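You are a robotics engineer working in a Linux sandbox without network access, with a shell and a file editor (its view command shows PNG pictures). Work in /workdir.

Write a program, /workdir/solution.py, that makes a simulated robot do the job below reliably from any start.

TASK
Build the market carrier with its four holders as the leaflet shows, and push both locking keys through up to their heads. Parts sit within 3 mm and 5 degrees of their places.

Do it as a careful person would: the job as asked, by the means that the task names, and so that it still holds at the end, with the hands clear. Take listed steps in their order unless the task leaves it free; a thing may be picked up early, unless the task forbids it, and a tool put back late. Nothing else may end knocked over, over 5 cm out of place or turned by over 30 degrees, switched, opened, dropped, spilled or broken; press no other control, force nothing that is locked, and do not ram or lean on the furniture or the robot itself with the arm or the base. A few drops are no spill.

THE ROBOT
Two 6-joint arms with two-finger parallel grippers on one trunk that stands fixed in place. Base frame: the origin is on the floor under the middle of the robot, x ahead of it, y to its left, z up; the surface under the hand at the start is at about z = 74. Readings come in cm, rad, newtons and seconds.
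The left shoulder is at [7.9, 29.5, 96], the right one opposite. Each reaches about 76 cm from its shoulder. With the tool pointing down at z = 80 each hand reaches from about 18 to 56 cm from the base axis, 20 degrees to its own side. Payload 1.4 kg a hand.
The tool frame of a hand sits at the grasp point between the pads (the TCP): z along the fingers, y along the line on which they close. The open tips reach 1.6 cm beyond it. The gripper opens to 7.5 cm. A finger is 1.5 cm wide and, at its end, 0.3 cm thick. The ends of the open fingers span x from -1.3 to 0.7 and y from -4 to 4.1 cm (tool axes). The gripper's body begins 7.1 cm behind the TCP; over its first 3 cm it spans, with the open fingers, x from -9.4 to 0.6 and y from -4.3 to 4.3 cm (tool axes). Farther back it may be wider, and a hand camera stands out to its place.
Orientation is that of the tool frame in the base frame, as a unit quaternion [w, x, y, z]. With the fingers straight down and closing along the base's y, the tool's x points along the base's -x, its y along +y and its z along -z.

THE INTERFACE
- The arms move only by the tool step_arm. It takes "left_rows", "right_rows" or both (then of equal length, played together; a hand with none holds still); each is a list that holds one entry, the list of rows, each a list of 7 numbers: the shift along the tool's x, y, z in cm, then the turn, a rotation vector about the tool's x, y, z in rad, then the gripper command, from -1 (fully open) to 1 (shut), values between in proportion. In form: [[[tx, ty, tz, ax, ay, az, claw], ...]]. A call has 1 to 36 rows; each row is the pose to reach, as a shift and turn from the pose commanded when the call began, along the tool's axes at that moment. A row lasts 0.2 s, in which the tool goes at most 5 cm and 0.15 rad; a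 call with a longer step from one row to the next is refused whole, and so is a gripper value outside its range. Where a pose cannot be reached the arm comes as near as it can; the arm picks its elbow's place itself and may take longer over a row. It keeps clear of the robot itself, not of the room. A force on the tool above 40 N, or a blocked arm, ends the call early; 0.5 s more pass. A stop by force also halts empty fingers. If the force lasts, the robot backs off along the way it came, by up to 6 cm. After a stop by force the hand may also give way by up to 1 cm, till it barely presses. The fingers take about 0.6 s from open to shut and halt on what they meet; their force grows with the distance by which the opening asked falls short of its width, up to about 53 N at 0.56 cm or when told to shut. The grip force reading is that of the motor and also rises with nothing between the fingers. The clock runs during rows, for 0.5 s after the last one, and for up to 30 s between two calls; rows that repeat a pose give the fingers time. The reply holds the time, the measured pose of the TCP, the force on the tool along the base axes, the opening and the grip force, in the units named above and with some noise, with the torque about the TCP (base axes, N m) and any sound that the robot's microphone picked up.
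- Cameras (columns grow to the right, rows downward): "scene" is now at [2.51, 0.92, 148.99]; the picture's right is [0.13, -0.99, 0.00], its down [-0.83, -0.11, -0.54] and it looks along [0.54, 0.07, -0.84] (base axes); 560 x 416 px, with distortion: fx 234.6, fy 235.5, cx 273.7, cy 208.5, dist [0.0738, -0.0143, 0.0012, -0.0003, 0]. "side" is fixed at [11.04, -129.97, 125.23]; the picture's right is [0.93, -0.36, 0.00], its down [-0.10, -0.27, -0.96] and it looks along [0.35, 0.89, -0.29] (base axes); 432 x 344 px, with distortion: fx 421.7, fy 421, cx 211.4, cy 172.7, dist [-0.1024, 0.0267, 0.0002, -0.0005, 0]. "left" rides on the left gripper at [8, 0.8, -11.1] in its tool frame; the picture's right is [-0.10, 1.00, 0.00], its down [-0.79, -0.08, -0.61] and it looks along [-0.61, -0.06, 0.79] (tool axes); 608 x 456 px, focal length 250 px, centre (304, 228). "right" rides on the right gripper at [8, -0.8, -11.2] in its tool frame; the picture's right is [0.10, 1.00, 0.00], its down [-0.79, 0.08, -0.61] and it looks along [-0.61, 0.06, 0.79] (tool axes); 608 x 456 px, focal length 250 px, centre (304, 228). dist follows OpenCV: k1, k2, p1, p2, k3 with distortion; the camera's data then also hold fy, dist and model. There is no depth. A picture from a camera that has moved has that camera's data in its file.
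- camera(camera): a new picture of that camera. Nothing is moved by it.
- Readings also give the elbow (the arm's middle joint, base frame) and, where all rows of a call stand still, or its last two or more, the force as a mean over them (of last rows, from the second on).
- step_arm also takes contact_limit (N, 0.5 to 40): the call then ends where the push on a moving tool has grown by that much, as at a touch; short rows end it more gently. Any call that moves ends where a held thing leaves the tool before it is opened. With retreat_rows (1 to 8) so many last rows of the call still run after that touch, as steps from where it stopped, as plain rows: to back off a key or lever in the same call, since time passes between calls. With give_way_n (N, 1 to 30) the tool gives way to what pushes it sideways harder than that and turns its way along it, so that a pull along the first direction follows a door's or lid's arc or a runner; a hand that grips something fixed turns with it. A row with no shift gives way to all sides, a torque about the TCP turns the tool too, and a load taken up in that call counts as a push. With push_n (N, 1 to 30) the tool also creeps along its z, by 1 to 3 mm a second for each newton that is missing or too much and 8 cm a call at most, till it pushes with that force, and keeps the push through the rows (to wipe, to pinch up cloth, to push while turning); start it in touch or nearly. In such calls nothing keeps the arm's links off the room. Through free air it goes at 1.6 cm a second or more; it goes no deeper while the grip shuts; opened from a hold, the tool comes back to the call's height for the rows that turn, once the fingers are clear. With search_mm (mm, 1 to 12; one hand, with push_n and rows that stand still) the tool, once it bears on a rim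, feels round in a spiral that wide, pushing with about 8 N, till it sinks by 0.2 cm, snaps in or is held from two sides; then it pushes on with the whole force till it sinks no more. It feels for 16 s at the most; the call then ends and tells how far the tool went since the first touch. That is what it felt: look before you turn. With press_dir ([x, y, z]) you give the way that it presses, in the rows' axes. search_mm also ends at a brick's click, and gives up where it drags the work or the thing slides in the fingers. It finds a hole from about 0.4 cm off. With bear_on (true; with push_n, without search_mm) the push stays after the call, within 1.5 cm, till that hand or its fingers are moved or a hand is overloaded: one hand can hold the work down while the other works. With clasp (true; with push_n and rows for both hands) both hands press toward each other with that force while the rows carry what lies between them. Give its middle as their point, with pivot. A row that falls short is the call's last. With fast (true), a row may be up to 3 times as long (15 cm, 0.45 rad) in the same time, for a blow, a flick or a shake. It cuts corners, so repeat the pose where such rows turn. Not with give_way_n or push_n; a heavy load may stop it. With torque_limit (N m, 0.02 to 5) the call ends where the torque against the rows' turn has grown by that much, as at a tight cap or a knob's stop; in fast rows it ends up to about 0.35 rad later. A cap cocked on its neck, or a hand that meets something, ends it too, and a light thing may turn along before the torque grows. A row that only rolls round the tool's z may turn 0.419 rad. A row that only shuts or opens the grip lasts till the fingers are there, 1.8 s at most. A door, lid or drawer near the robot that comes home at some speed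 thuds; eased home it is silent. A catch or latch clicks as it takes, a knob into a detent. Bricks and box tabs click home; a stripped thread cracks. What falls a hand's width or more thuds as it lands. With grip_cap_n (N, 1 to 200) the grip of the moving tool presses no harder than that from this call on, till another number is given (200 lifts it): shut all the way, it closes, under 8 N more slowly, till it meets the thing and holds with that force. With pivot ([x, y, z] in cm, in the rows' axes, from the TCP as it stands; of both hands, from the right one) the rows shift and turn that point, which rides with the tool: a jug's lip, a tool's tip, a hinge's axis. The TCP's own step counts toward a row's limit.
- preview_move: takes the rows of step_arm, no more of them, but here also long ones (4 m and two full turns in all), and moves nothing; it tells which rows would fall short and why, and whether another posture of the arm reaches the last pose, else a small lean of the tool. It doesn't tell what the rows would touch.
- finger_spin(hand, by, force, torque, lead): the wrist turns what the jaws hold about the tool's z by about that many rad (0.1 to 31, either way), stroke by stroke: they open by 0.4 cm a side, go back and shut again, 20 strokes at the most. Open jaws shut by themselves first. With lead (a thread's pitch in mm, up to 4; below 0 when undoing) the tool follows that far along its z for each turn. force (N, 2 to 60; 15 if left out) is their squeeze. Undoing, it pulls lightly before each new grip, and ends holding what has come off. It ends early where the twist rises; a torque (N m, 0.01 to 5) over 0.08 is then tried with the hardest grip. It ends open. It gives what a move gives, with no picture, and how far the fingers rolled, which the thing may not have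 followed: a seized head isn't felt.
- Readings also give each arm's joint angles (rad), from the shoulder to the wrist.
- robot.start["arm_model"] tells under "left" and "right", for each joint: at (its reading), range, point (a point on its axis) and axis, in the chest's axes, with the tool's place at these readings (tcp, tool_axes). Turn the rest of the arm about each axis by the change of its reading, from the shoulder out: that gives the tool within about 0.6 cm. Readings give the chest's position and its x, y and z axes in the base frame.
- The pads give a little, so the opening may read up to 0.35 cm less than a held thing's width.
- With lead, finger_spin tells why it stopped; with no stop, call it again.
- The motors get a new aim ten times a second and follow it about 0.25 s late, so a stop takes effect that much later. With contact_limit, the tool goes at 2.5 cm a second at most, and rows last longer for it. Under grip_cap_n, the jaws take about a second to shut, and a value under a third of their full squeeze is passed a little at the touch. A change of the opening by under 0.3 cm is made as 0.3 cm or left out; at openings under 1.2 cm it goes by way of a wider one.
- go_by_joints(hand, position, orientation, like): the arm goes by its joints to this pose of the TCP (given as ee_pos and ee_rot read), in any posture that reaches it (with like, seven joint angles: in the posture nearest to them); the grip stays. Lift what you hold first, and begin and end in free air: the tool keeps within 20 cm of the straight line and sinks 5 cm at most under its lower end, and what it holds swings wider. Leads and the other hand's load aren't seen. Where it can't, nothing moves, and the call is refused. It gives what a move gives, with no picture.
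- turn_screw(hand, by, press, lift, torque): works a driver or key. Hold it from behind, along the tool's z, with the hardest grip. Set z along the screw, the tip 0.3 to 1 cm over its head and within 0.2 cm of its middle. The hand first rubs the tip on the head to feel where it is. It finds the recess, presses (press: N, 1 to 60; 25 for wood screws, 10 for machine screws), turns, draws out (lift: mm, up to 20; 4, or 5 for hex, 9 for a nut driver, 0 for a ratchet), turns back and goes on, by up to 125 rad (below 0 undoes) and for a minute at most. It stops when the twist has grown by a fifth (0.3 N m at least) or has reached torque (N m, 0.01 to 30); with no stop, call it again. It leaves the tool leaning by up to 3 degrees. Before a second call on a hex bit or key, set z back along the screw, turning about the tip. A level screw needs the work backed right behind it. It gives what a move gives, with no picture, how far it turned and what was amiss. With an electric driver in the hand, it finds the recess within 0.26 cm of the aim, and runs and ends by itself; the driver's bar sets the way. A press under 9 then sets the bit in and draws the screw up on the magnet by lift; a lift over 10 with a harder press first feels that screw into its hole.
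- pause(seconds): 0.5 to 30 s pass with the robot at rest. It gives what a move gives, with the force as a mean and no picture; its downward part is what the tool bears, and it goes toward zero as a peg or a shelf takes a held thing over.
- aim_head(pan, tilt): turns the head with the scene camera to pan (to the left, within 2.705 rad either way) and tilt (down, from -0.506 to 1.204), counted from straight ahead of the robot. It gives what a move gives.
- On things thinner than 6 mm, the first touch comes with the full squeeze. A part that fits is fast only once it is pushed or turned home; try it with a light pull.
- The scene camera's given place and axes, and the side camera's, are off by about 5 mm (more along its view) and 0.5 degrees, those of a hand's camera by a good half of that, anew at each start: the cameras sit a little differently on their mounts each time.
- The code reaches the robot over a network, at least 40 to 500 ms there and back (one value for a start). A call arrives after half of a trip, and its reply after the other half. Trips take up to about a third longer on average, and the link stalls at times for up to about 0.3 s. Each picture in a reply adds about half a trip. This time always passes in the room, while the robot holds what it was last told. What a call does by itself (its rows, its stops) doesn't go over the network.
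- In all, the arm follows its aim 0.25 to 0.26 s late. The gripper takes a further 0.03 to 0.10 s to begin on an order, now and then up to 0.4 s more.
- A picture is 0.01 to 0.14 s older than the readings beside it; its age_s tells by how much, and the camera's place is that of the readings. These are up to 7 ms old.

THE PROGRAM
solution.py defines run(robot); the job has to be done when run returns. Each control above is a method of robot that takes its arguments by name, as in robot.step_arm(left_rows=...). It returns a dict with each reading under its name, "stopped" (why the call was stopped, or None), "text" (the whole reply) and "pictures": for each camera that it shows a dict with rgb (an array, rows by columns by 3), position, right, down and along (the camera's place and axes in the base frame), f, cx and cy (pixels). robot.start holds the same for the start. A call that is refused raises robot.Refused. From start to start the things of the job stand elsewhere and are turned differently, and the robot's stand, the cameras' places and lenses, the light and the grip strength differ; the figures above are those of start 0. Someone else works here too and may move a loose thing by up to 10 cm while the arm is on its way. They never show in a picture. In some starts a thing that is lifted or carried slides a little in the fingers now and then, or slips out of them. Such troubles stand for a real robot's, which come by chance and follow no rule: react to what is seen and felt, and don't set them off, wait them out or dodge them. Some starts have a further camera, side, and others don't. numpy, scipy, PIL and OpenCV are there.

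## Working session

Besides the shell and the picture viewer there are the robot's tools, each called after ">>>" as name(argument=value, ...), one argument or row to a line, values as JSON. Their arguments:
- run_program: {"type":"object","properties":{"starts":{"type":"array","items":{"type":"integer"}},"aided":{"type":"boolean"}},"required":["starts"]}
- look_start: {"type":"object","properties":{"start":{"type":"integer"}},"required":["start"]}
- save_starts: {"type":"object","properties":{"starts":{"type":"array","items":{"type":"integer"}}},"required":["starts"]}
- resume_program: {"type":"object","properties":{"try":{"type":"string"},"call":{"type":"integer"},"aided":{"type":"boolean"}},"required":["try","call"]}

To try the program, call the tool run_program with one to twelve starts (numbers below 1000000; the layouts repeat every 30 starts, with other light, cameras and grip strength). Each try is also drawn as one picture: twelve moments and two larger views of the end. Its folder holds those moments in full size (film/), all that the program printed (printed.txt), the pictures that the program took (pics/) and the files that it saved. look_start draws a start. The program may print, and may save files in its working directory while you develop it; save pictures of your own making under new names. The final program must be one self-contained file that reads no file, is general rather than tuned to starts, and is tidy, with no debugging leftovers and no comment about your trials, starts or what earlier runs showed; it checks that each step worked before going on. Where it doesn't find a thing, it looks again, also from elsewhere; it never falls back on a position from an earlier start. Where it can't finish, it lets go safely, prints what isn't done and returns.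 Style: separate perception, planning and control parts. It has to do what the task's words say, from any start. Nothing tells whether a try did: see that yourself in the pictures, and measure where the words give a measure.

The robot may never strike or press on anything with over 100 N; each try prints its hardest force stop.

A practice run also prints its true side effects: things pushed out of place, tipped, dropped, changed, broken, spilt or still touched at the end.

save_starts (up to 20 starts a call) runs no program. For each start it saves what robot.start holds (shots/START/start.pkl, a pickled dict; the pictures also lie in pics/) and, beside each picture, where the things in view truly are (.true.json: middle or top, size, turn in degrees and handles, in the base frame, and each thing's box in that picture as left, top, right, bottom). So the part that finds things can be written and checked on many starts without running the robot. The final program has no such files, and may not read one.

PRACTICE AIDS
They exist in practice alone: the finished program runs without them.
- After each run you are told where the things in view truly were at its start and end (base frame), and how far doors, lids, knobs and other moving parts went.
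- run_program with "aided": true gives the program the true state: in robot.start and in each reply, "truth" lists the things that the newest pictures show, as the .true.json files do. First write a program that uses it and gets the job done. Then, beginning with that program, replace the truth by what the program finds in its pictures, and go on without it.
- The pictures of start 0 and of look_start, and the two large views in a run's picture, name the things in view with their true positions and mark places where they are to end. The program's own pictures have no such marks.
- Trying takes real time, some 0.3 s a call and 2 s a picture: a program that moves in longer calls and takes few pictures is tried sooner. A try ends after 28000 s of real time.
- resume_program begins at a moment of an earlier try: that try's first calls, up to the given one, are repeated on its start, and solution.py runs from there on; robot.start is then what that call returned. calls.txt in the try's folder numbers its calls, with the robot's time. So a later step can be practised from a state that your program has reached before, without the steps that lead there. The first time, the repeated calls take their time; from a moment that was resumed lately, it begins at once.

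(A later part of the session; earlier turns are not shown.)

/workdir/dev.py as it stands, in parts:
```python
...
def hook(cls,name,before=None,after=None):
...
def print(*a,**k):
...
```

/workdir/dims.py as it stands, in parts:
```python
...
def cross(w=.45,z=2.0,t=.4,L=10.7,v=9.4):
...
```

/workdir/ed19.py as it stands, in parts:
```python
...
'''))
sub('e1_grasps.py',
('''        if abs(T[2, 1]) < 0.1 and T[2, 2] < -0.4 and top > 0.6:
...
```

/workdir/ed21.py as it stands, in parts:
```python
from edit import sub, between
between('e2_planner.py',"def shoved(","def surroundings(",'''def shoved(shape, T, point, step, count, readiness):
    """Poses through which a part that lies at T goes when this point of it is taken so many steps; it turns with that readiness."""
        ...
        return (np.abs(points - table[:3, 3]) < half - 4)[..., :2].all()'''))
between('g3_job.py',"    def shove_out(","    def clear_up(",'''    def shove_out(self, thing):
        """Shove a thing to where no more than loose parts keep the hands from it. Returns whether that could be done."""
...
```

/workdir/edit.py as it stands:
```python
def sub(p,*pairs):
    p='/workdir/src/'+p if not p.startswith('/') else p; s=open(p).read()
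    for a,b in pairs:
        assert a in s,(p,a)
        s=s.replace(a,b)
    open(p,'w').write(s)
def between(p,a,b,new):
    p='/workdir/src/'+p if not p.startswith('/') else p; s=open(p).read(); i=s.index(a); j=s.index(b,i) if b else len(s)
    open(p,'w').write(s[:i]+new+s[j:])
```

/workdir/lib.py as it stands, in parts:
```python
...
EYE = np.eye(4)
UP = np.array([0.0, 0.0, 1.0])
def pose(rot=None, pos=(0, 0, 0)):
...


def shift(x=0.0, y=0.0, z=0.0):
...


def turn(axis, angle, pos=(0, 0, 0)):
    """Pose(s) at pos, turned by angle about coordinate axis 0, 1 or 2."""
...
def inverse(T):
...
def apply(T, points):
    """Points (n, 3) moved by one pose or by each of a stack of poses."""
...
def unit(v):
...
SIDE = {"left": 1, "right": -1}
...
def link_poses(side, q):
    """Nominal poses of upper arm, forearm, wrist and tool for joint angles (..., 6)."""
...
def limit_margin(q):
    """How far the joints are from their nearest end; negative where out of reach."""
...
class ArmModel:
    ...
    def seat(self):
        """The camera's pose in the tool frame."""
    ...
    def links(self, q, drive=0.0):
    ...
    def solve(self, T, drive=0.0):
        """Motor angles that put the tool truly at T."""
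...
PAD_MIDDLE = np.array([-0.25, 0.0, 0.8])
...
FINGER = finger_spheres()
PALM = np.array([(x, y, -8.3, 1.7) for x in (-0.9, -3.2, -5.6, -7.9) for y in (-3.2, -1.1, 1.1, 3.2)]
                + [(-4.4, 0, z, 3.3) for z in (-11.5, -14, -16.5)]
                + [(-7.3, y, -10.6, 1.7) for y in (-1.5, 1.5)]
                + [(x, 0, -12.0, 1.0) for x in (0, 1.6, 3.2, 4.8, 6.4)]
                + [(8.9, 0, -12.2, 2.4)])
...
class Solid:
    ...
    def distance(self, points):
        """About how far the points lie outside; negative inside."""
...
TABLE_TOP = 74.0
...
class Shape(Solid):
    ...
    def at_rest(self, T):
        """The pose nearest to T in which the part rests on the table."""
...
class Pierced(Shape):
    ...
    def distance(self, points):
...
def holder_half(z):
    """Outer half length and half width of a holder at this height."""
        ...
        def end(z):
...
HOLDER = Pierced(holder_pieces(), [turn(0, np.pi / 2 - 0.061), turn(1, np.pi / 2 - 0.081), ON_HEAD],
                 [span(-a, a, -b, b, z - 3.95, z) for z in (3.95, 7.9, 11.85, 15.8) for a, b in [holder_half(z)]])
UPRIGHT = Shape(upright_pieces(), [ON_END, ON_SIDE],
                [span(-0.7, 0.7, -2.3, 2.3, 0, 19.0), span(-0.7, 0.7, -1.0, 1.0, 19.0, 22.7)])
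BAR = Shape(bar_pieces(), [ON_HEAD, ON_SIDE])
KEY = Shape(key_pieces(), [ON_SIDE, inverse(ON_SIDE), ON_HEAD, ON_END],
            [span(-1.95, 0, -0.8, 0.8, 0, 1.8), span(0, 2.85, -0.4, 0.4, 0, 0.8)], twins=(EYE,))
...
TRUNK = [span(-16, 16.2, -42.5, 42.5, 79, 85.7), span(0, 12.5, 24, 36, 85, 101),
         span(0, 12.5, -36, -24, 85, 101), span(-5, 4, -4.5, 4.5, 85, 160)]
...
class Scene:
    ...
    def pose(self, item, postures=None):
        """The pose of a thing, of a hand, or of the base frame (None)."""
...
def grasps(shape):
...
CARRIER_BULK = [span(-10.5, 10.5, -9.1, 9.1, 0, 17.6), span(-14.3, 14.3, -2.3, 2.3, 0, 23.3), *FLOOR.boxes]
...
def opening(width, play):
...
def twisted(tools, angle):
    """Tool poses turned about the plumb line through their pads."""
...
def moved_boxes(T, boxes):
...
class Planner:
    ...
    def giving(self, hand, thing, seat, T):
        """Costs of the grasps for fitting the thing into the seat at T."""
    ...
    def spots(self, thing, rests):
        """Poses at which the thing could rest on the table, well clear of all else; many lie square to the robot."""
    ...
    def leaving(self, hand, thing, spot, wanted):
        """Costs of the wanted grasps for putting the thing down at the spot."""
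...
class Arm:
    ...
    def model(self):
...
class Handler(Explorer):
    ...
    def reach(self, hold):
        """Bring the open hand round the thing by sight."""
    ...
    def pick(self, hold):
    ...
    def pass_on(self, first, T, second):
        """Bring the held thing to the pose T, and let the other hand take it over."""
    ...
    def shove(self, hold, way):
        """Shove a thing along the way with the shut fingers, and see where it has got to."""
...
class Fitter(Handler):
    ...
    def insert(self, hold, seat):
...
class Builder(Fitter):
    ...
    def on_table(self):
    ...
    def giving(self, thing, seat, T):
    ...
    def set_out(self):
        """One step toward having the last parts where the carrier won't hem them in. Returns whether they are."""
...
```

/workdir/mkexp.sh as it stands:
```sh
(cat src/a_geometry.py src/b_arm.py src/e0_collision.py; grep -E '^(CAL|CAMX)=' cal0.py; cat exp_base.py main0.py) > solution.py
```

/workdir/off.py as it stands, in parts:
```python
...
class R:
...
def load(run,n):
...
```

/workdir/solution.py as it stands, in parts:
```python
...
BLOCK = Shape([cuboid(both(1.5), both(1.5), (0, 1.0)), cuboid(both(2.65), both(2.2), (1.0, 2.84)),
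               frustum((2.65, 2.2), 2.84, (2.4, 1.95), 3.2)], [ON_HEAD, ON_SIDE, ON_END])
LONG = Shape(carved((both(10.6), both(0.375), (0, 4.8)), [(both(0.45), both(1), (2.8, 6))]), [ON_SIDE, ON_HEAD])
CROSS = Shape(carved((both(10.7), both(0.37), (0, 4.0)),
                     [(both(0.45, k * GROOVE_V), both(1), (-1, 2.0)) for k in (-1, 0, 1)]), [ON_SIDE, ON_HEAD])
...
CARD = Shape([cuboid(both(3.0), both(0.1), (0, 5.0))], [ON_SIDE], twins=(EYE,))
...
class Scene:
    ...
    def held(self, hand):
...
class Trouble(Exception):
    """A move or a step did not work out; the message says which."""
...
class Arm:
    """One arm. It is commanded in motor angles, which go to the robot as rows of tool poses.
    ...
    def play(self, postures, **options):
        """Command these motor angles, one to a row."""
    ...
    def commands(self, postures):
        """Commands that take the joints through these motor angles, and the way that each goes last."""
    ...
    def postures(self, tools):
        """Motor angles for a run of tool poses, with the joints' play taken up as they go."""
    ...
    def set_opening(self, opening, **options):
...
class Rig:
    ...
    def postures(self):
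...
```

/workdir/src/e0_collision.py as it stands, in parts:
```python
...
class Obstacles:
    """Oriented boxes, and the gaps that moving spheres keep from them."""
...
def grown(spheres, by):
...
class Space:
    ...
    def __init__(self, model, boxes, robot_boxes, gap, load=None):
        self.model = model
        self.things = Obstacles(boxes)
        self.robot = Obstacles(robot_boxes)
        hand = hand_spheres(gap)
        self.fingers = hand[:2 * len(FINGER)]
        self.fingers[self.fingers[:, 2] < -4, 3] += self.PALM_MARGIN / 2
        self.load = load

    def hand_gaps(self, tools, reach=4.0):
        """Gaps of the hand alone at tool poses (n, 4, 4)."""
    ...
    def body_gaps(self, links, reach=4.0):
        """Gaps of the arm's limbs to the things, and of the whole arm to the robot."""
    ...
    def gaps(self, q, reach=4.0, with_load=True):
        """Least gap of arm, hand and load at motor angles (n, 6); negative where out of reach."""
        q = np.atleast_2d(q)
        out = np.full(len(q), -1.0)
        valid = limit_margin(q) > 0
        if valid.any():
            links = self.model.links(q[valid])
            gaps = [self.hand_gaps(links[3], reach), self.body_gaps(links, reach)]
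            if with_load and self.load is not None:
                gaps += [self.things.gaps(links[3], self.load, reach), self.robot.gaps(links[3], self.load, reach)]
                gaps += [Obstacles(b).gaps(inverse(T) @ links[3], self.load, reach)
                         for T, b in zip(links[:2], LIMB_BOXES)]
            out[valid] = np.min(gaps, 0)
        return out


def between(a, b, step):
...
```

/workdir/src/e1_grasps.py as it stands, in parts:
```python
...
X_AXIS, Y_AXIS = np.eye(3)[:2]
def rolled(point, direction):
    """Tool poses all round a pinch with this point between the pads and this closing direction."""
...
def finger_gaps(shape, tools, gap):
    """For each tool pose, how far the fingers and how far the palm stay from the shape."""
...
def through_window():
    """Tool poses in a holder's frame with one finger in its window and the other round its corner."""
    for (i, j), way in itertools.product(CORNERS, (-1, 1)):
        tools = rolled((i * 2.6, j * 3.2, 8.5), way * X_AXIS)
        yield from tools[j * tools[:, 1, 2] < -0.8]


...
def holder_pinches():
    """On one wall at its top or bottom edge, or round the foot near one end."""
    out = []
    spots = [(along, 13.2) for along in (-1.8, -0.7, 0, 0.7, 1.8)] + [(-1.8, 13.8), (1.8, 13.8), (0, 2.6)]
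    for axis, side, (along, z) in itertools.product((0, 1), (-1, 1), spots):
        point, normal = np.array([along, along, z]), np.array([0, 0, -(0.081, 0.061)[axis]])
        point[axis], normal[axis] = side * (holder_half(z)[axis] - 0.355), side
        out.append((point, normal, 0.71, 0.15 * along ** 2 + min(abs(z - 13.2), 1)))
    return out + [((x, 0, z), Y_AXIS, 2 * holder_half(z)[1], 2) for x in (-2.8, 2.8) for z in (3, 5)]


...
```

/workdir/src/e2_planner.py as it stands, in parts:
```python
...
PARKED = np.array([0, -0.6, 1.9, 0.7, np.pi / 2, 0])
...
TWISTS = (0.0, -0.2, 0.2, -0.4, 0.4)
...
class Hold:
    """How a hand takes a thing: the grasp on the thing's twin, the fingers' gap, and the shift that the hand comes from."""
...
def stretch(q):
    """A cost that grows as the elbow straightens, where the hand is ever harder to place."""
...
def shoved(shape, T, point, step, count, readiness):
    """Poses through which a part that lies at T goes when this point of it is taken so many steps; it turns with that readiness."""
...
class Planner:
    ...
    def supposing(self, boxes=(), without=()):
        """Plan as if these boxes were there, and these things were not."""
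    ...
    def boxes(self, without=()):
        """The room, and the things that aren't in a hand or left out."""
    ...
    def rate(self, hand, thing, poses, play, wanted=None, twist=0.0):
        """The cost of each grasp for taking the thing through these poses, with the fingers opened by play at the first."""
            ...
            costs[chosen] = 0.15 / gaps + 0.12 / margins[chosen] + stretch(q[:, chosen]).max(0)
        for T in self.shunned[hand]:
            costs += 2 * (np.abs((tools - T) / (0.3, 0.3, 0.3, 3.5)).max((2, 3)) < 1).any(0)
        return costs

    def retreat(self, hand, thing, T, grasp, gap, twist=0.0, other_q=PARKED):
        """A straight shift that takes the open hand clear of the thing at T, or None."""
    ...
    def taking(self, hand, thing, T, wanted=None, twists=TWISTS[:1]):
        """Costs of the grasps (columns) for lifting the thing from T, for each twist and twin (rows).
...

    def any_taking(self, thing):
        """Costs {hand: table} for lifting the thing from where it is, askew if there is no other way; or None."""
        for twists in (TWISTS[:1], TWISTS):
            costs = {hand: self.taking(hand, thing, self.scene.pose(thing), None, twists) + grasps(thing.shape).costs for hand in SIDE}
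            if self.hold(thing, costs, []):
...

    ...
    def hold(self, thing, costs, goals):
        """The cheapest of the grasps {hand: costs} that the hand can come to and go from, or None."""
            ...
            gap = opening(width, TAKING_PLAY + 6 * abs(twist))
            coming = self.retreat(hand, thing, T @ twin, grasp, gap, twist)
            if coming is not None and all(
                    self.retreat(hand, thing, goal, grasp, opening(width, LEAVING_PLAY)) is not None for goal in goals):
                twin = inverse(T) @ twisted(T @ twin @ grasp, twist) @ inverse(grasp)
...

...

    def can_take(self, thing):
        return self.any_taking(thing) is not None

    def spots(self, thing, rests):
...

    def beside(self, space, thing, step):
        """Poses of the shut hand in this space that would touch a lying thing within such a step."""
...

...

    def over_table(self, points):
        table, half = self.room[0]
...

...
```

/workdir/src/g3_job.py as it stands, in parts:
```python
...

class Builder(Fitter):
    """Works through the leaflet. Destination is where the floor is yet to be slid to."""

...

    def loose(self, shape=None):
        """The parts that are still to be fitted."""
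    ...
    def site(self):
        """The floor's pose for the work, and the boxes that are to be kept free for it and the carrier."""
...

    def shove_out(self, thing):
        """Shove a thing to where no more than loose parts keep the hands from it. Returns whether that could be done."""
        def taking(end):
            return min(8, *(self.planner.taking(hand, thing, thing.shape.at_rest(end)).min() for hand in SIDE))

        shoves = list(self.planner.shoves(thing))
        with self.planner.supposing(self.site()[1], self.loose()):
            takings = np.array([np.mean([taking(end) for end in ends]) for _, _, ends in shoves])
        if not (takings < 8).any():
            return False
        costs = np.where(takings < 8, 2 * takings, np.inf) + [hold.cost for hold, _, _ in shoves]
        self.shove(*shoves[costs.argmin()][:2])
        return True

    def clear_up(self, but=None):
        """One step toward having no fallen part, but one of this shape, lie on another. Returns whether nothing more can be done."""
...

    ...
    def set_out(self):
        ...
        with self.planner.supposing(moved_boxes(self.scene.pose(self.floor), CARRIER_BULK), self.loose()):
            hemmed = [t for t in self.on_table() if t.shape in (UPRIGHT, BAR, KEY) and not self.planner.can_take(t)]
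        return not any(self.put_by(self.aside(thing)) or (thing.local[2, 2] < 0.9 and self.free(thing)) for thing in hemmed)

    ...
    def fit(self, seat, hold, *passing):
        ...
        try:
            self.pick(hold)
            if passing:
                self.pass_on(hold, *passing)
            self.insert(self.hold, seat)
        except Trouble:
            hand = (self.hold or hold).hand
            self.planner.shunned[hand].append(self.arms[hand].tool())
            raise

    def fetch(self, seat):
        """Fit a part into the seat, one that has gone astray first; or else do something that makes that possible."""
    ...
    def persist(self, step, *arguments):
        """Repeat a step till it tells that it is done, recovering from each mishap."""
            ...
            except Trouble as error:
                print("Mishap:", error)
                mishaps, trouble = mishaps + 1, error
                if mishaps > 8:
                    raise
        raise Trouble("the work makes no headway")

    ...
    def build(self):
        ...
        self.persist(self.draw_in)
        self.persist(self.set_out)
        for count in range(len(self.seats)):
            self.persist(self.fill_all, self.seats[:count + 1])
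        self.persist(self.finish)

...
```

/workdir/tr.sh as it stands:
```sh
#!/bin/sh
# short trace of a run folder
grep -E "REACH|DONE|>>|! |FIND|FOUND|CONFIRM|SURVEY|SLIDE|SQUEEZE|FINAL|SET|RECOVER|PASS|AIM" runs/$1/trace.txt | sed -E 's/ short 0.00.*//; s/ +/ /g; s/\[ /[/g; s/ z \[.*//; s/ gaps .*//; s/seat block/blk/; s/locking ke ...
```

```bash
cd /workdir && cat > ed22.py <<'E'
from edit import sub, between
sub('e1_grasps.py',
('''        tools = rolled((i * 2.6, j * 3.2, 8.5), way * X_AXIS)
        yield from tools[j * tools[:, 1, 2] < -0.8]
''','''        tools = rolled((i * 2.6, j * 3.2, 8.4), way * X_AXIS)
        yield from tools[(j * tools[:, 1, 2] < -0.4) & (finger_gaps(HOLDER, tools, 4.65)[0] > 0.05)]
'''))
sub('e0_collision.py',
('''        self.robot = Obstacles(robot_boxes)
''','''        self.robot, self.trunk = Obstacles(robot_boxes), Obstacles(TRUNK)
'''),
('''        """Least gap of arm, hand and load at motor angles (n, 6); negative where out of reach."""
''','''        """Least gap of arm, hand and load at motor angles (n, 6); negative where out of reach.

        The robot keeps the hand off its trunk by where the motors have it, so that counts too.
        """
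'''),
('''            gaps = [self.hand_gaps(links[3], reach), self.body_gaps(links, reach)]
''','''            gaps = [self.hand_gaps(links[3], reach), self.body_gaps(links, reach),
                    self.trunk.gaps(link_poses(self.model.side, q[valid])[3], grown(np.vstack([PALM, self.fingers]), 0.6), reach)]
'''))
between('e2_planner.py','    def beside(self','    def over_table','''    def beside(self, space, thing):
        """Poses of the shut hand in this space with its fingertips close to a lying thing."""
        shape, T, rng = thing.shape, self.scene.pose(thing), self.rng
        points = rng.uniform(shape.low - 1.5, shape.high + 1.5, (20000, 3))
        points = apply(T, points[np.abs(shape.distance(points) - 1) < 0.5])
        headings = np.arctan2(points[:, 1] - 30 * space.model.side, points[:, 0] - 6) + rng.uniform(-0.6, 0.6, len(points))
        tools = (turn(2, headings, points) @ turn(1, np.pi - rng.uniform(0, 1.1, len(points)))
                 @ turn(2, rng.uniform(-1.7, 1.7, len(points))) @ shift(*-PAD_MIDDLE))
        tools[:, 2, 3] += np.maximum(TABLE_TOP + 0.55 - apply(tools, FINGER[:, :3])[..., 2].min(1), 0)
        tools = tools[limit_margin(space.model.solve(tools)) > 0.1]
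        tools = tools[space.gaps(space.model.solve(tools), 1.5) > 0.2]
        return tools[np.abs(finger_gaps(shape, inverse(T) @ tools, 0)[0] - 0.6) < 0.3] if len(tools) else tools

    def facing(self, thing, tools, step):
        """Those of the tools beside a thing that meet it squarely with this step, and too low to tip it."""
        shape, T = thing.shape, self.scene.pose(thing)
        corners, aside = apply(T, shape.corners), 0.3 * np.cross(step, UP)
        gaps = np.array([finger_gaps(shape, inverse(T) @ shift(*way) @ tools, 0)[0]
                         for way in (0 * step, 0.4 * step + aside, 0.4 * step - aside, 0.4 * step + 0.1 * UP)])
        low = apply(tools, PAD_MIDDLE)[:, 2] - corners[:, 2].min() < max(3.5, 0.45 * np.ptp(corners @ step))
        return tools[low & (gaps[1:].max(0) < gaps[0] - 0.2)]

    def shoves(self, hand, thing):
        """Yields (hold, way, ends): a hold beside a lying thing, a way to shove it along, and poses at which it may end."""
        shape, T, space = thing.shape, self.scene.pose(thing), self.space(hand, 0, [thing], PARKED)
        others, close = Obstacles(self.boxes([thing])[1:]), self.beside(space, thing)
        steps = [apply(turn(2, back + askew), unit(axis * (1, 1, 0)))
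                 for axis in T[:3, :3].T if abs(axis[2]) < 0.72 for back in (0, np.pi) for askew in (-0.35, 0, 0.35)]
        for step in steps if len(close) else ():
            tools = self.facing(thing, close, step)[:40]
            q = space.model.solve(np.array([shift(*k * step) @ tools for k in range(15)]))
            rooms = np.minimum.accumulate([space.gaps(row, 1.5) for row in q])
            for i in np.argsort((rooms < 0.2).sum(0), kind="stable")[:8]:
                tool, coming = tools[i], self.retreat(hand, thing, T, inverse(T) @ tools[i], 0)
                for count in (4, 7, 10, 13) if coming is not None else ():
                    poses = np.array([shoved(shape, T, apply(tool, PAD_MIDDLE) + step, step, count, k) for k in (1, 0.6)])
                    room = min(rooms[count + 1, i], space.gaps(space.model.solve(coming @ shift(*count * step) @ tool))[0])
                    gaps = others.gaps(poses[0], shape.spheres)
                    if room < 0.2 or gaps.min() < min(gaps[0], 0.8) - 0.6 or not self.over_table(apply(poses[:, -1], shape.middle)):
                        break
                    cost = 0.3 / room + 0.12 / limit_margin(q[:count + 2, i]).min() + stretch(q[:count + 2, i]).max()
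                    flat = np.array([shape.at_rest(end) for end in poses[:, -1]])
                    ends = np.where(others.gaps(flat, shape.spheres)[:, None, None] > -0.5, flat, poses[:, -1])
                    yield Hold(thing, hand, EYE, inverse(T) @ tool, 0, 0, cost, coming), (count + 0.5) * step, ends

    def hindrance(self, thing, T):
        """How hard the thing would be to take at T. Where there is no way, it still tells how hemmed in and far off it is."""
        cost = min(self.taking(hand, thing, T).min() for hand in SIDE)
        points = apply(T, thing.shape.spheres[:, :3])
        gaps = Obstacles(self.boxes([thing])[1:] + TRUNK).gaps(turn(2, np.zeros(len(points)), points), np.zeros((1, 4)))
        far = np.abs(np.hypot(points[:, 0] - 6, np.abs(points[:, 1]) - 30) - 35)
        return min(cost, 8) - gaps.mean() / 2 + np.maximum(far - 12, 0).mean() / 5

''')
sub('e2_planner.py',
('''        for T in self.shunned[hand]:
            costs += 2 * (np.abs((tools - T) / (0.3, 0.3, 0.3, 3.5)).max((2, 3)) < 1).any(0)
        return costs
''','''        return costs + 2 * self.failures(hand, tools).max(0)

    def failures(self, hand, tools):
        """How often the hand has failed at about each of these poses."""
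        return sum((np.abs((tools - T) / (0.3, 0.3, 0.3, 3.5)).max((-2, -1)) < 1 for T in self.shunned[hand]), np.zeros(tools.shape[:-2]))
'''),
('''            coming = self.retreat(hand, thing, T @ twin, grasp, gap, twist)
            if coming is not None and all(
''','''            coming = self.retreat(hand, thing, T @ twin, grasp, gap, twist)
            if coming is not None and self.failures(hand, T @ twin @ grasp) < 3 and all(
'''),
('''    def any_taking(self, thing):
        """Costs {hand: table} for lifting the thing from where it is, askew if there is no other way; or None."""
        for twists in (TWISTS[:1], TWISTS):
''','''    def any_taking(self, thing, askew=True):
        """Costs {hand: table} for lifting the thing from where it is, askew only if there is no other way; or None."""
        for twists in (TWISTS[:1], TWISTS)[:1 + askew]:
'''),
('''    def can_take(self, thing):
        return self.any_taking(thing) is not None
''','''    def can_take(self, thing, askew=True):
        return self.any_taking(thing, askew) is not None
'''))
between('g3_job.py','    def shove_out','    def clear_up','''    def shove_out(self, thing):
        """Shove a thing to where it is easier to take, the loose parts apart. Returns whether that could be done."""
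        planner = self.planner
        shoves = [shove for hand in SIDE for shove in planner.shoves(hand, thing)]
        with planner.supposing(self.site()[1] if self.destination is not None or thing.shape in LAST_PARTS else (), self.loose()):
            after = np.array([np.mean([planner.hindrance(thing, end) for end in ends]) for _, _, ends in shoves])
            worthwhile = after < max(planner.hindrance(thing, thing.local) - 0.2, 5)
        if worthwhile.any():
            costs = np.where(worthwhile, 2 * after, np.inf) + [hold.cost for hold, _, _ in shoves]
            self.shove(*shoves[costs.argmin()][:2])
        return worthwhile.any()

''')
sub('g3_job.py',
('class Builder(Fitter):','LAST_PARTS = UPRIGHT, BAR, KEY\n\n\nclass Builder(Fitter):'),
('t.shape in (UPRIGHT, BAR, KEY) and not self.planner.can_take(t)]','t.shape in LAST_PARTS and not self.planner.can_take(t, askew=False)]'),
('''        try:
            self.pick(hold)
            if passing:
                self.pass_on(hold, *passing)
            self.insert(self.hold, seat)
        except Trouble:
            hand = (self.hold or hold).hand
            self.planner.shunned[hand].append(self.arms[hand].tool())
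            raise
''','''        self.pick(hold)
        if passing:
            self.pass_on(hold, *passing)
        self.insert(self.hold, seat)
'''),
('''                print("Mishap:", error)
''','''                print("Mishap:", error)
                for hand, arm in self.arms.items():
                    self.planner.shunned[hand].append(arm.tool())
'''))
E
python3 ed22.py && python3 lint.py; cat > q4.py <<'E'
from off import *
import time
x=load(sys.argv[1],int(sys.argv[2])); SH=globals()[sys.argv[3]]
th=[t for t in x.loose(SH) if t.parent is not x.stock.rack][int(sys.argv[4]) if sys.argv[4:] else 0]; T=x.scene.pose(th); P=x.planner
t0=time.time(); print('can take',P.can_take(th),apply(T,SH.middle).round(1))
S=[s for hand in SIDE for s in P.shoves(hand,th)]; print(len(S),time.time()-t0)
with P.supposing([],x.loose()):
    print('now %.1f'%P.hindrance(th,T)); R=[[P.hindrance(th,e) for e in ends] for _,_,ends in S]
for i in np.argsort([sum(r)+s[0].cost for r,s in zip(R,S)])[:6]:
    h,way,ends=S[i]; print(h.hand,h.tool(T)[:3,3].round(1),way.round(1),np.round(R[i],1),'c%.1f'%h.cost,apply(ends[0],SH.middle).round(1))
print(time.time()-t0)
E
python3 q4.py 029_start1 422 LONG; python3 q4.py 029_start29 681 HOLDER;  python3 q4.py 028_start29 677 HOLDER; python3 q4.py 029_start2 803 KEY
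```

```text
undefined set() set() unused set() long lines 2
can take False [ 45.2 -11.2  75.6]
39 4.456645727157593
now 7.9
right [ 56.5 -11.7  77.4] [-10.5  -0.    0. ] [0.1 0.5] c0.7 [ 35.2 -10.8  75.6]
right [ 56.5 -11.7  77.4] [-13.5  -0.    0. ] [1.2 0.1] c0.7 [ 32.2 -10.6  75.6]
right [ 56.6 -11.6  78. ] [-13.5  -0.    0. ] [ 0. -0.] c2.0 [ 32.2 -11.   75.6]
right [ 56.5 -11.7  77.4] [-7.5 -0.   0. ] [1.1 0.9] c0.7 [ 38.2 -11.   75.6]
right [ 56.5 -12.2  77.3] [-10.5  -0.    0. ] [1.1 0. ] c1.9 [ 35.2 -10.4  75.6]
right [ 56.6 -11.6  78. ] [-10.5  -0.    0. ] [0.5 0.7] c2.0 [ 35.2 -11.1  75.6]
7.604255676269531
can take True [75.2 20.9 77.6]
177 3.1760895252227783
now 3.1
left [68.  27.7 80. ] [-5.7 -8.8  0. ] [2.7 2.4] c0.4 [71.7 19.2 77.6]
left [68.  27.7 80. ] [-4.  -6.3  0. ] [2.6 2.6] c0.4 [73.3 19.8 77.6]
left [69.6 27.2 79.7] [-4.  -6.3  0. ] [2.8 2.7] c0.5 [73.6 19.2 77.6]
left [68.3 27.1 76. ] [-4.  -6.3  0. ] [2.7 2.6] c0.7 [73.4 19.7 77.6]
left [70.3 27.2 78.2] [-4.  -6.3  0. ] [2.8 2.7] c0.5 [73.7 18.9 77.6]
left [68.  27.7 80. ] [-2.4 -3.8  0. ] [2.9 2.8] c0.4 [74.5 20.2 77.6]
10.241055011749268
can take False [66.2  8.1 78.1]
4 1.7460696697235107
now 9.7
left [65.5 14.1 79. ] [-3.5 -2.9  0. ] [9.8 9.7] c0.4 [64.9  6.2 78.1]
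left [67.8 13.1 79.7] [-3.5 -2.9  0. ] [9.8 9.7] c0.7 [64.   5.4 78.1]
left [67.8 13.1 79.7] [-0.8 -4.4  0. ] [9.8 9.8] c0.7 [65.   4.5 78.2]
left [67.8 13.1 79.7] [-1.3 -7.4  0. ] [9.7 9.8] c0.8 [64.   2.  78.1]
2.0446693897247314
can take False [18.7 14.  74.9]
0 1.0331814289093018
now 6.6
1.0601441860198975
```

```bash
cd /workdir && python3 q1.py 028_start29 677 HOLDER | head -16; ls runs/029_start2/s00*; cat > q6.py <<'E'
from off import *
x=load(sys.argv[1],int(sys.argv[2]))
def pb(plan):
    if plan: h,s=plan; print('put',h.thing.name,h.hand,'c%.1f'%h.cost,x.scene.pose(h.thing)[:3,3].round(),'->',s[:3,3].round()); h.thing.local=s
    return plan is not None
x.put_by=pb; x.shove=lambda h,w:print('shove',w)
for _ in range(5):
    if x.set_out(): break
with x.planner.supposing(moved_boxes(x.scene.pose(x.floor), CARRIER_BULK), x.loose()):
    print([(t.name,x.planner.can_take(t)) for t in x.on_table() if t.shape in LAST_PARTS and not x.planner.can_take(t,False)])
E
python3 q6.py 029_start2 41
```

```text
[[ 0.07  0.5   0.86 59.42]
 [-0.04  0.86 -0.5  12.12]
 [-1.    0.    0.08 77.51]
 [ 0.    0.    0.    1.  ]] None
left [-2.8  0.   5. ] w6.8 z [ 0.5 -0.3 -0.8] y [0.5 0.9 0. ] m0.53 hand-0.0 body3.2
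left [-2.8  0.   5. ] w6.8 z [ 0.7 -0.4 -0.6] y [0.5 0.9 0. ] m1.04 hand-0.6 body3.0
left [-2.8  0.   3. ] w6.5 z [ 0.5 -0.3 -0.8] y [0.5 0.9 0. ] m0.73 hand-1.1 body3.5
left [-2.8  0.   5. ] w6.8 z [ 0.8 -0.5 -0.4] y [0.5 0.9 0. ] m0.92 hand-1.2 body3.7
left [-2.8  0.   3. ] w6.5 z [ 0.7 -0.4 -0.6] y [0.5 0.9 0. ] m1.16 hand-1.2 body3.8
left [-2.8  0.   3. ] w6.5 z [ 0.8 -0.5 -0.4] y [0.5 0.9 0. ] m0.86 hand-1.4 body4.0
left [-2.8  0.   5. ] w6.8 z [ 0.8 -0.5 -0.2] y [0.5 0.9 0. ] m0.42 hand-2.8 body4.0
right [-2.6 -3.2  8.4] w3.1 z [ 0.  1. -0.] y [ 0.1 -0.  -1. ] m0.22 hand-1.2 body-2.9
left [-2.8  0.   3. ] w6.5 z [ 0.8 -0.5 -0.2] y [0.5 0.9 0. ] m0.35 hand-2.9 body4.0
right [-2.6 -3.2  8.4] w3.1 z [0.5 0.9 0. ] y [-0.1  0.   1. ] m0.31 hand-2.6 body-3.5
left [2.5 0.  3. ] w6.5 z [ 0.8 -0.5 -0.4] y [0.5 0.9 0. ] m0.75 hand-4.2 body3.3
left [-2.6 -3.2  8.4] w3.1 z [ 1.  -0.   0.1] y [-0.1  0.   1. ] m0.22 hand-4.0 body-4.5
runs/029_start2/s0040.pkl
runs/029_start2/s0074.pkl
[]Traceback (most recent call last):
  File "/workdir/q1.py", line 13, in <module>
    print(len(list(P.shoves(th))))
                   ~~~~~~~~^^^^
TypeError: Planner.shoves() missing 1 required positional argument: 'thing'
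```

```bash
cd /workdir && python3 - <<'E'
from edit import sub
sub('e1_grasps.py',('2 * holder_half(z)[1], 2) for x in (-2.8, 2.8) for z in (3, 5)]','2 * holder_half(z)[1], 1 + z / 3) for x in (-2.8, 2.8) for z in (3, 5, 6.5)]'))
sub('e2_planner.py',('for count in (4, 7, 10, 13)','for count in (2, 4, 7, 10, 13)'))
sub('/workdir/q1.py',('print(len(list(P.shoves(th))))',''))
E
python3 q6.py 029_start2 40; python3 q4.py 028_start29 677 HOLDER | head -5; cat c2.py | head -20
```

```text
[('locking key', False), ('locking key', False)]
can take True [66.2  8.1 78.1]
9 1.7811877727508545
now 4.1
left [67.8 13.1 79.7] [-0.4 -2.5  0. ] [5.5 5.9] c0.7 [65.6  6.3 78.2]
left [65.5 14.1 79. ] [-1.9 -1.6  0. ] [3.3 9.7] c0.4 [65.5  7.1 78.2]
from off import *
import time
for n in (91,528):
    x=load('026_start16',n); th=[t for t in x.loose(UPRIGHT) if t.local[2,2]<.5][0]; P=x.planner
    x.shove=lambda h,w:print('  SHOVE',h.hand,h.cost,h.tool(th.local)[:3,2:].T.ravel(),w)
    for k in range(3):
        t0=time.time(); r=x.shove_out(th)
        print(n,time.time()-t0,r)
```

```bash
cd /workdir && cat > q3.py <<'E'
from off import *
x=load('029_start2',40); P=x.planner; G=grasps(KEY)
for th in x.loose(KEY):
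  T=x.scene.pose(th); print(T[:3,3],T[:3,0])
  for name,sup in (('as is',([],[])),('no loose',([],x.loose())),('bulk',(moved_boxes(x.scene.pose(x.floor), CARRIER_BULK),x.loose()))):
   with P.supposing(*sup):
    for hand in SIDE:
     c=P.taking(hand,th,T,None,TWISTS)+G.costs; m=x.scene.arms[hand]
     for r,i in sorted(zip(*np.nonzero(c<np.inf)),key=lambda k:c[k])[:2]:
        tool=twisted(T@G.poses[i],TWISTS[r]); q=m.solve(tool)
        print(name,hand,'c%.1f'%c[r,i],TWISTS[r],'w',G.widths[i],'z',tool[:3,2].round(1),'x',tool[:3,0].round(1),'m%.2f'%limit_margin(q),P.retreat(hand,th,T,G.poses[i],opening(G.widths[i],1.5+6*abs(TWISTS[r])),TWISTS[r]) is not None)
E
python3 q3.py
```

```text
[18.47 14.3  74.  ] [ 0.62 -0.79  0.  ]
as is left c9.3 -0.4 w 1.95 z [-0.5 -0.1 -0.9] x [-0.8 -0.2  0.5] m0.79 True
no loose left c5.7 0.0 w 1.95 z [-0.4 -0.3 -0.9] x [-0.7 -0.5  0.5] m0.60 True
no loose left c7.2 -0.2 w 1.95 z [-0.4 -0.2 -0.9] x [-0.8 -0.4  0.5] m0.70 True
[19.09 21.78 74.  ] [-0.12  0.99  0.  ]
as is left c4.7 -0.4 w 1.95 z [-0.5  0.1 -0.9] x [-0.8  0.2  0.5] m0.74 True
as is left c6.6 -0.4 w 1.95 z [-0.5  0.1 -0.9] x [-0.8  0.2  0.5] m0.73 True
no loose left c0.6 0.0 w 1.95 z [-0.5 -0.1 -0.9] x [-0.9 -0.1  0.5] m0.79 True
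no loose left c2.5 0.0 w 1.95 z [-0.5 -0.1 -0.9] x [-0.9 -0.1  0.5] m0.80 True
bulk left c4.7 0.4 w 1.95 z [-0.4 -0.2 -0.9] x [-0.8 -0.4  0.5] m0.66 False
bulk left c6.8 0.4 w 1.95 z [-0.4 -0.2 -0.9] x [-0.8 -0.4  0.5] m0.68 False
```

```bash
cd /workdir && cat > q7.py <<'E'
from off import *
x=load('029_start2',40); P=x.planner; G=grasps(KEY)
for th in x.loose(KEY):
    floor,kept=x.site(); seat=next(s for s in x.seats if s.shape is KEY)
    with P.supposing(without=x.loose()): give={h:np.minimum(c,6) for h,c in x.giving(th,seat,floor@seat.place).items()}
    take=P.any_taking(th)
    with P.supposing(kept): spots=P.spots(th,KEY.stable)
    n=[min((t+P.leaving(h,th,s,t.min(0)<np.inf)).min() for h,t in take.items())<np.inf for s in spots]
    print(len(spots),sum(n),sum(n[:800]),[t.min() for t in take.values()], spots[n][:5,:3,3], x.aside(th) is not None)
E
python3 q7.py
```

```text
1390 0 0 [np.float64(9.263102346883532), np.float64(inf)] [] False
1346 0 0 [np.float64(4.716868626014269), np.float64(inf)] [] False
```

```bash
cd /workdir && python3 - <<'E'
from edit import sub
sub('g3_job.py',('''        self.persist(self.set_out)
        for count in range(len(self.seats)):
''','''        for count, seat in enumerate(self.seats):
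            if seat.shape is not self.seats[count - 1].shape:
                self.persist(self.set_out)
'''))
E
./tr.sh 029_start2 100 | head -24; for n in 292 429 ; do ls runs/029_start2/s0$n*; done
```

```text
SURVEY #40 missing [] off [] least seen [(6, 'block'), (6, 'block')]
#40 blk [24.7 48.2 77. ] left c1.83 w5.3 [0. 0. 2.4] ok1
#74 blk [26.3 27.8 76.9] left c1.69 w4.4 [0. 0. 2.1] ok1
#116 holder [47.3 46.3 87.8] left c0.56 w0.7 [-4.2 0. 13.2] SET [50.9 48.2 74. ] up1
#145 blk [68.5 42.8 76.5] left c5.04 w5.3 [0. 0. 2.1] SET [24.8 46.6 74. ] up1
#176 blk [24.8 46.2 76.9] left c1.02 w4.4 [0. 0. 2.1] ok1
#213 holder [35.7 48.8 87.8] left c0.52 w0.7 [-4.2 0. 13.2] SET [35.2 46.6 74. ] up1
#241 blk [22.4 38.1 77.3] left c6.03 w4.4 [0. 0. 2.4] SET [25.3 32. 74. ] up1
#268 blk [25.4 31.8 76.9] left c1.63 w4.4 [0. 0. 2.1] ok1
#304 long [35.2 -13.2 79.1] right c1.25 w0.8 [-1.6 0. 3.7]
 AIM #306 left [35. 30. 117.] ok1
#352 long [35.4 -17.5 79.3] right c0.77 w0.8 [-1.6 0. 3.7] ok1
#390 long [38.6 -21.7 79.2] right c0.73 w0.8 [1.6 0. 3.7] ok1
#429 cross [34.6 -26. 78.4] right c1.85 w0.7 [2.6 0. 3. ]
>> Mishap: a pose is out of the right arm's reach
RECOVER #470 SET [41.2 -43.2 74. ] up1
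#487 cross [38.1 -42.1 77.6] right c0.89 w0.7 [2.6 0. 3. ] ok1
#519 holder [48. 33.7 87.8] left c0.54 w0.7 [4.2 0. 13.2] ok1
#554 holder [31.8 49.4 87.8] left c0.53 w0.7 [4.2 0. 13.2] ok1
#590 holder [48.2 51.9 87.8] left c0.52 w0.7 [4.2 0. 13.2] ok1
#629 holder [35.8 33.4 87.8] left c0.55 w0.7 [4.2 0. 13.2] ok1
#664 upright [53.5 -29.5 93.8] right c1.88 w1.4 [0. 0. 20.] ok1
#705 upright [50.2 -40.1 92.2] right c0.97 w1.4 [0. 0. 17.8] ok2
runs/029_start2/s0429.pklls: cannot access 'runs/029_start2/s0292*': No such file or directory
```

```bash
cd /workdir && time python3 q6.py 029_start2 304; time python3 q6.py 029_start2 664; python3 c2.py
```

```text
put locking key left c9.7 [18. 14. 74.] -> [23. 28. 74.]
put locking key left c5.1 [19. 22. 74.] -> [26. 34. 74.]
[]
put locking key left c5.0 [19. 22. 74.] -> [36. 43. 74.]
[('locking key', False)]
  SHOVE right 1.517541227223763 [  0.64  -0.08  -0.77  67.92 -13.38  77.09] [-10.41   1.4    0.  ]
91 19.002649068832397 True
  SHOVE right 1.6379792695965003 [  0.68  -0.12  -0.73  67.63 -13.47  76.92] [-10.41   1.4    0.  ]
91 21.073266744613647 True
  SHOVE right 1.5618118325964252 [  0.69   0.03  -0.72  68.51 -10.61  76.74] [-7.32 -1.61  0.  ]
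91 15.187274694442749 True
  SHOVE right 1.6660334697036474 [  0.53   0.35  -0.77  68.79 -13.54  75.93] [-10.25  -2.26   0.  ]
528 17.859615564346313 True
  SHOVE right 1.1426264989913213 [  0.54   0.17  -0.82  68.22 -14.28  76.62] [-10.25  -2.26   0.  ]
528 25.754606246948242 True
  SHOVE right 1.5916462174449169 [  0.69   0.03  -0.72  68.55 -10.6   76.7 ] [-7.32 -1.62  0.  ]
528 17.601675987243652 True
real	0m9.415s
user	0m9.193s
sys	0m0.412s

real	0m5.922s
user	0m5.769s
sys	0m0.348s
```

```bash
cd /workdir && cat cat.py; cat > drop.py <<'E'
DROP={LONG:.5,CROSS:.6,HOLDER:.2,BLOCK:.12,UPRIGHT:.4,BAR:.3,KEY:.3,CARD:0}
_follow=Arm.follow; DROPPED=[]
def follow(arm,postures,**k):
    if CUR.get('drop')==arm.hand:
        del CUR['drop']; n=min(CUR['rng'].integers(4,11),len(postures))
        commands,arm.way=arm.commands(postures[:n]); arm.play(commands); th=arm.rig.scene.held(arm.hand); DROPPED.append(th)
        at=apply(arm.rig.scene.pose(th),th.shape.middle).round()
        arm.set_opening(min(arm.gap+2,7.5)); arm.set_opening(0); raise Trouble('DROP %s %s'%(th.name,at))
    return _follow(arm,postures,**k)
Arm.follow=follow
def b_carry(x,hold,target):
    rng=CUR.setdefault('rng',np.random.default_rng(int(x.rig.robot.start['pictures']['left']['rgb'].sum())))
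    if hold.thing not in DROPPED and rng.uniform()<DROP[hold.thing.shape]: CUR['drop']=hold.hand
hook(Handler,'carry',b_carry)
E
cat dev.py drop.py > devdrop.py; python3 lint.py && python3 cat.py devdrop.py && tail -3 solution.py
```

```text
import glob,sys
def source(upto='z'):
    return '\n\n'.join(open(f).read().strip('\n')+'\n' for f in sorted(glob.glob('/workdir/src/*.py')) if f.split('/')[-1]<upto)
if __name__=='__main__':
    open('/workdir/lib.py','w').write(source())
    extra=''.join('\n\n'+open(f).read() for f in sys.argv[1:])
    open('/workdir/solution.py','w').write(source()+extra)
undefined set() set() unused set() long lines 2
    rng=CUR.setdefault('rng',np.random.default_rng(int(x.rig.robot.start['pictures']['left']['rgb'].sum())))
    if hold.thing not in DROPPED and rng.uniform()<DROP[hold.thing.shape]: CUR['drop']=hold.hand
hook(Handler,'carry',b_carry)
```

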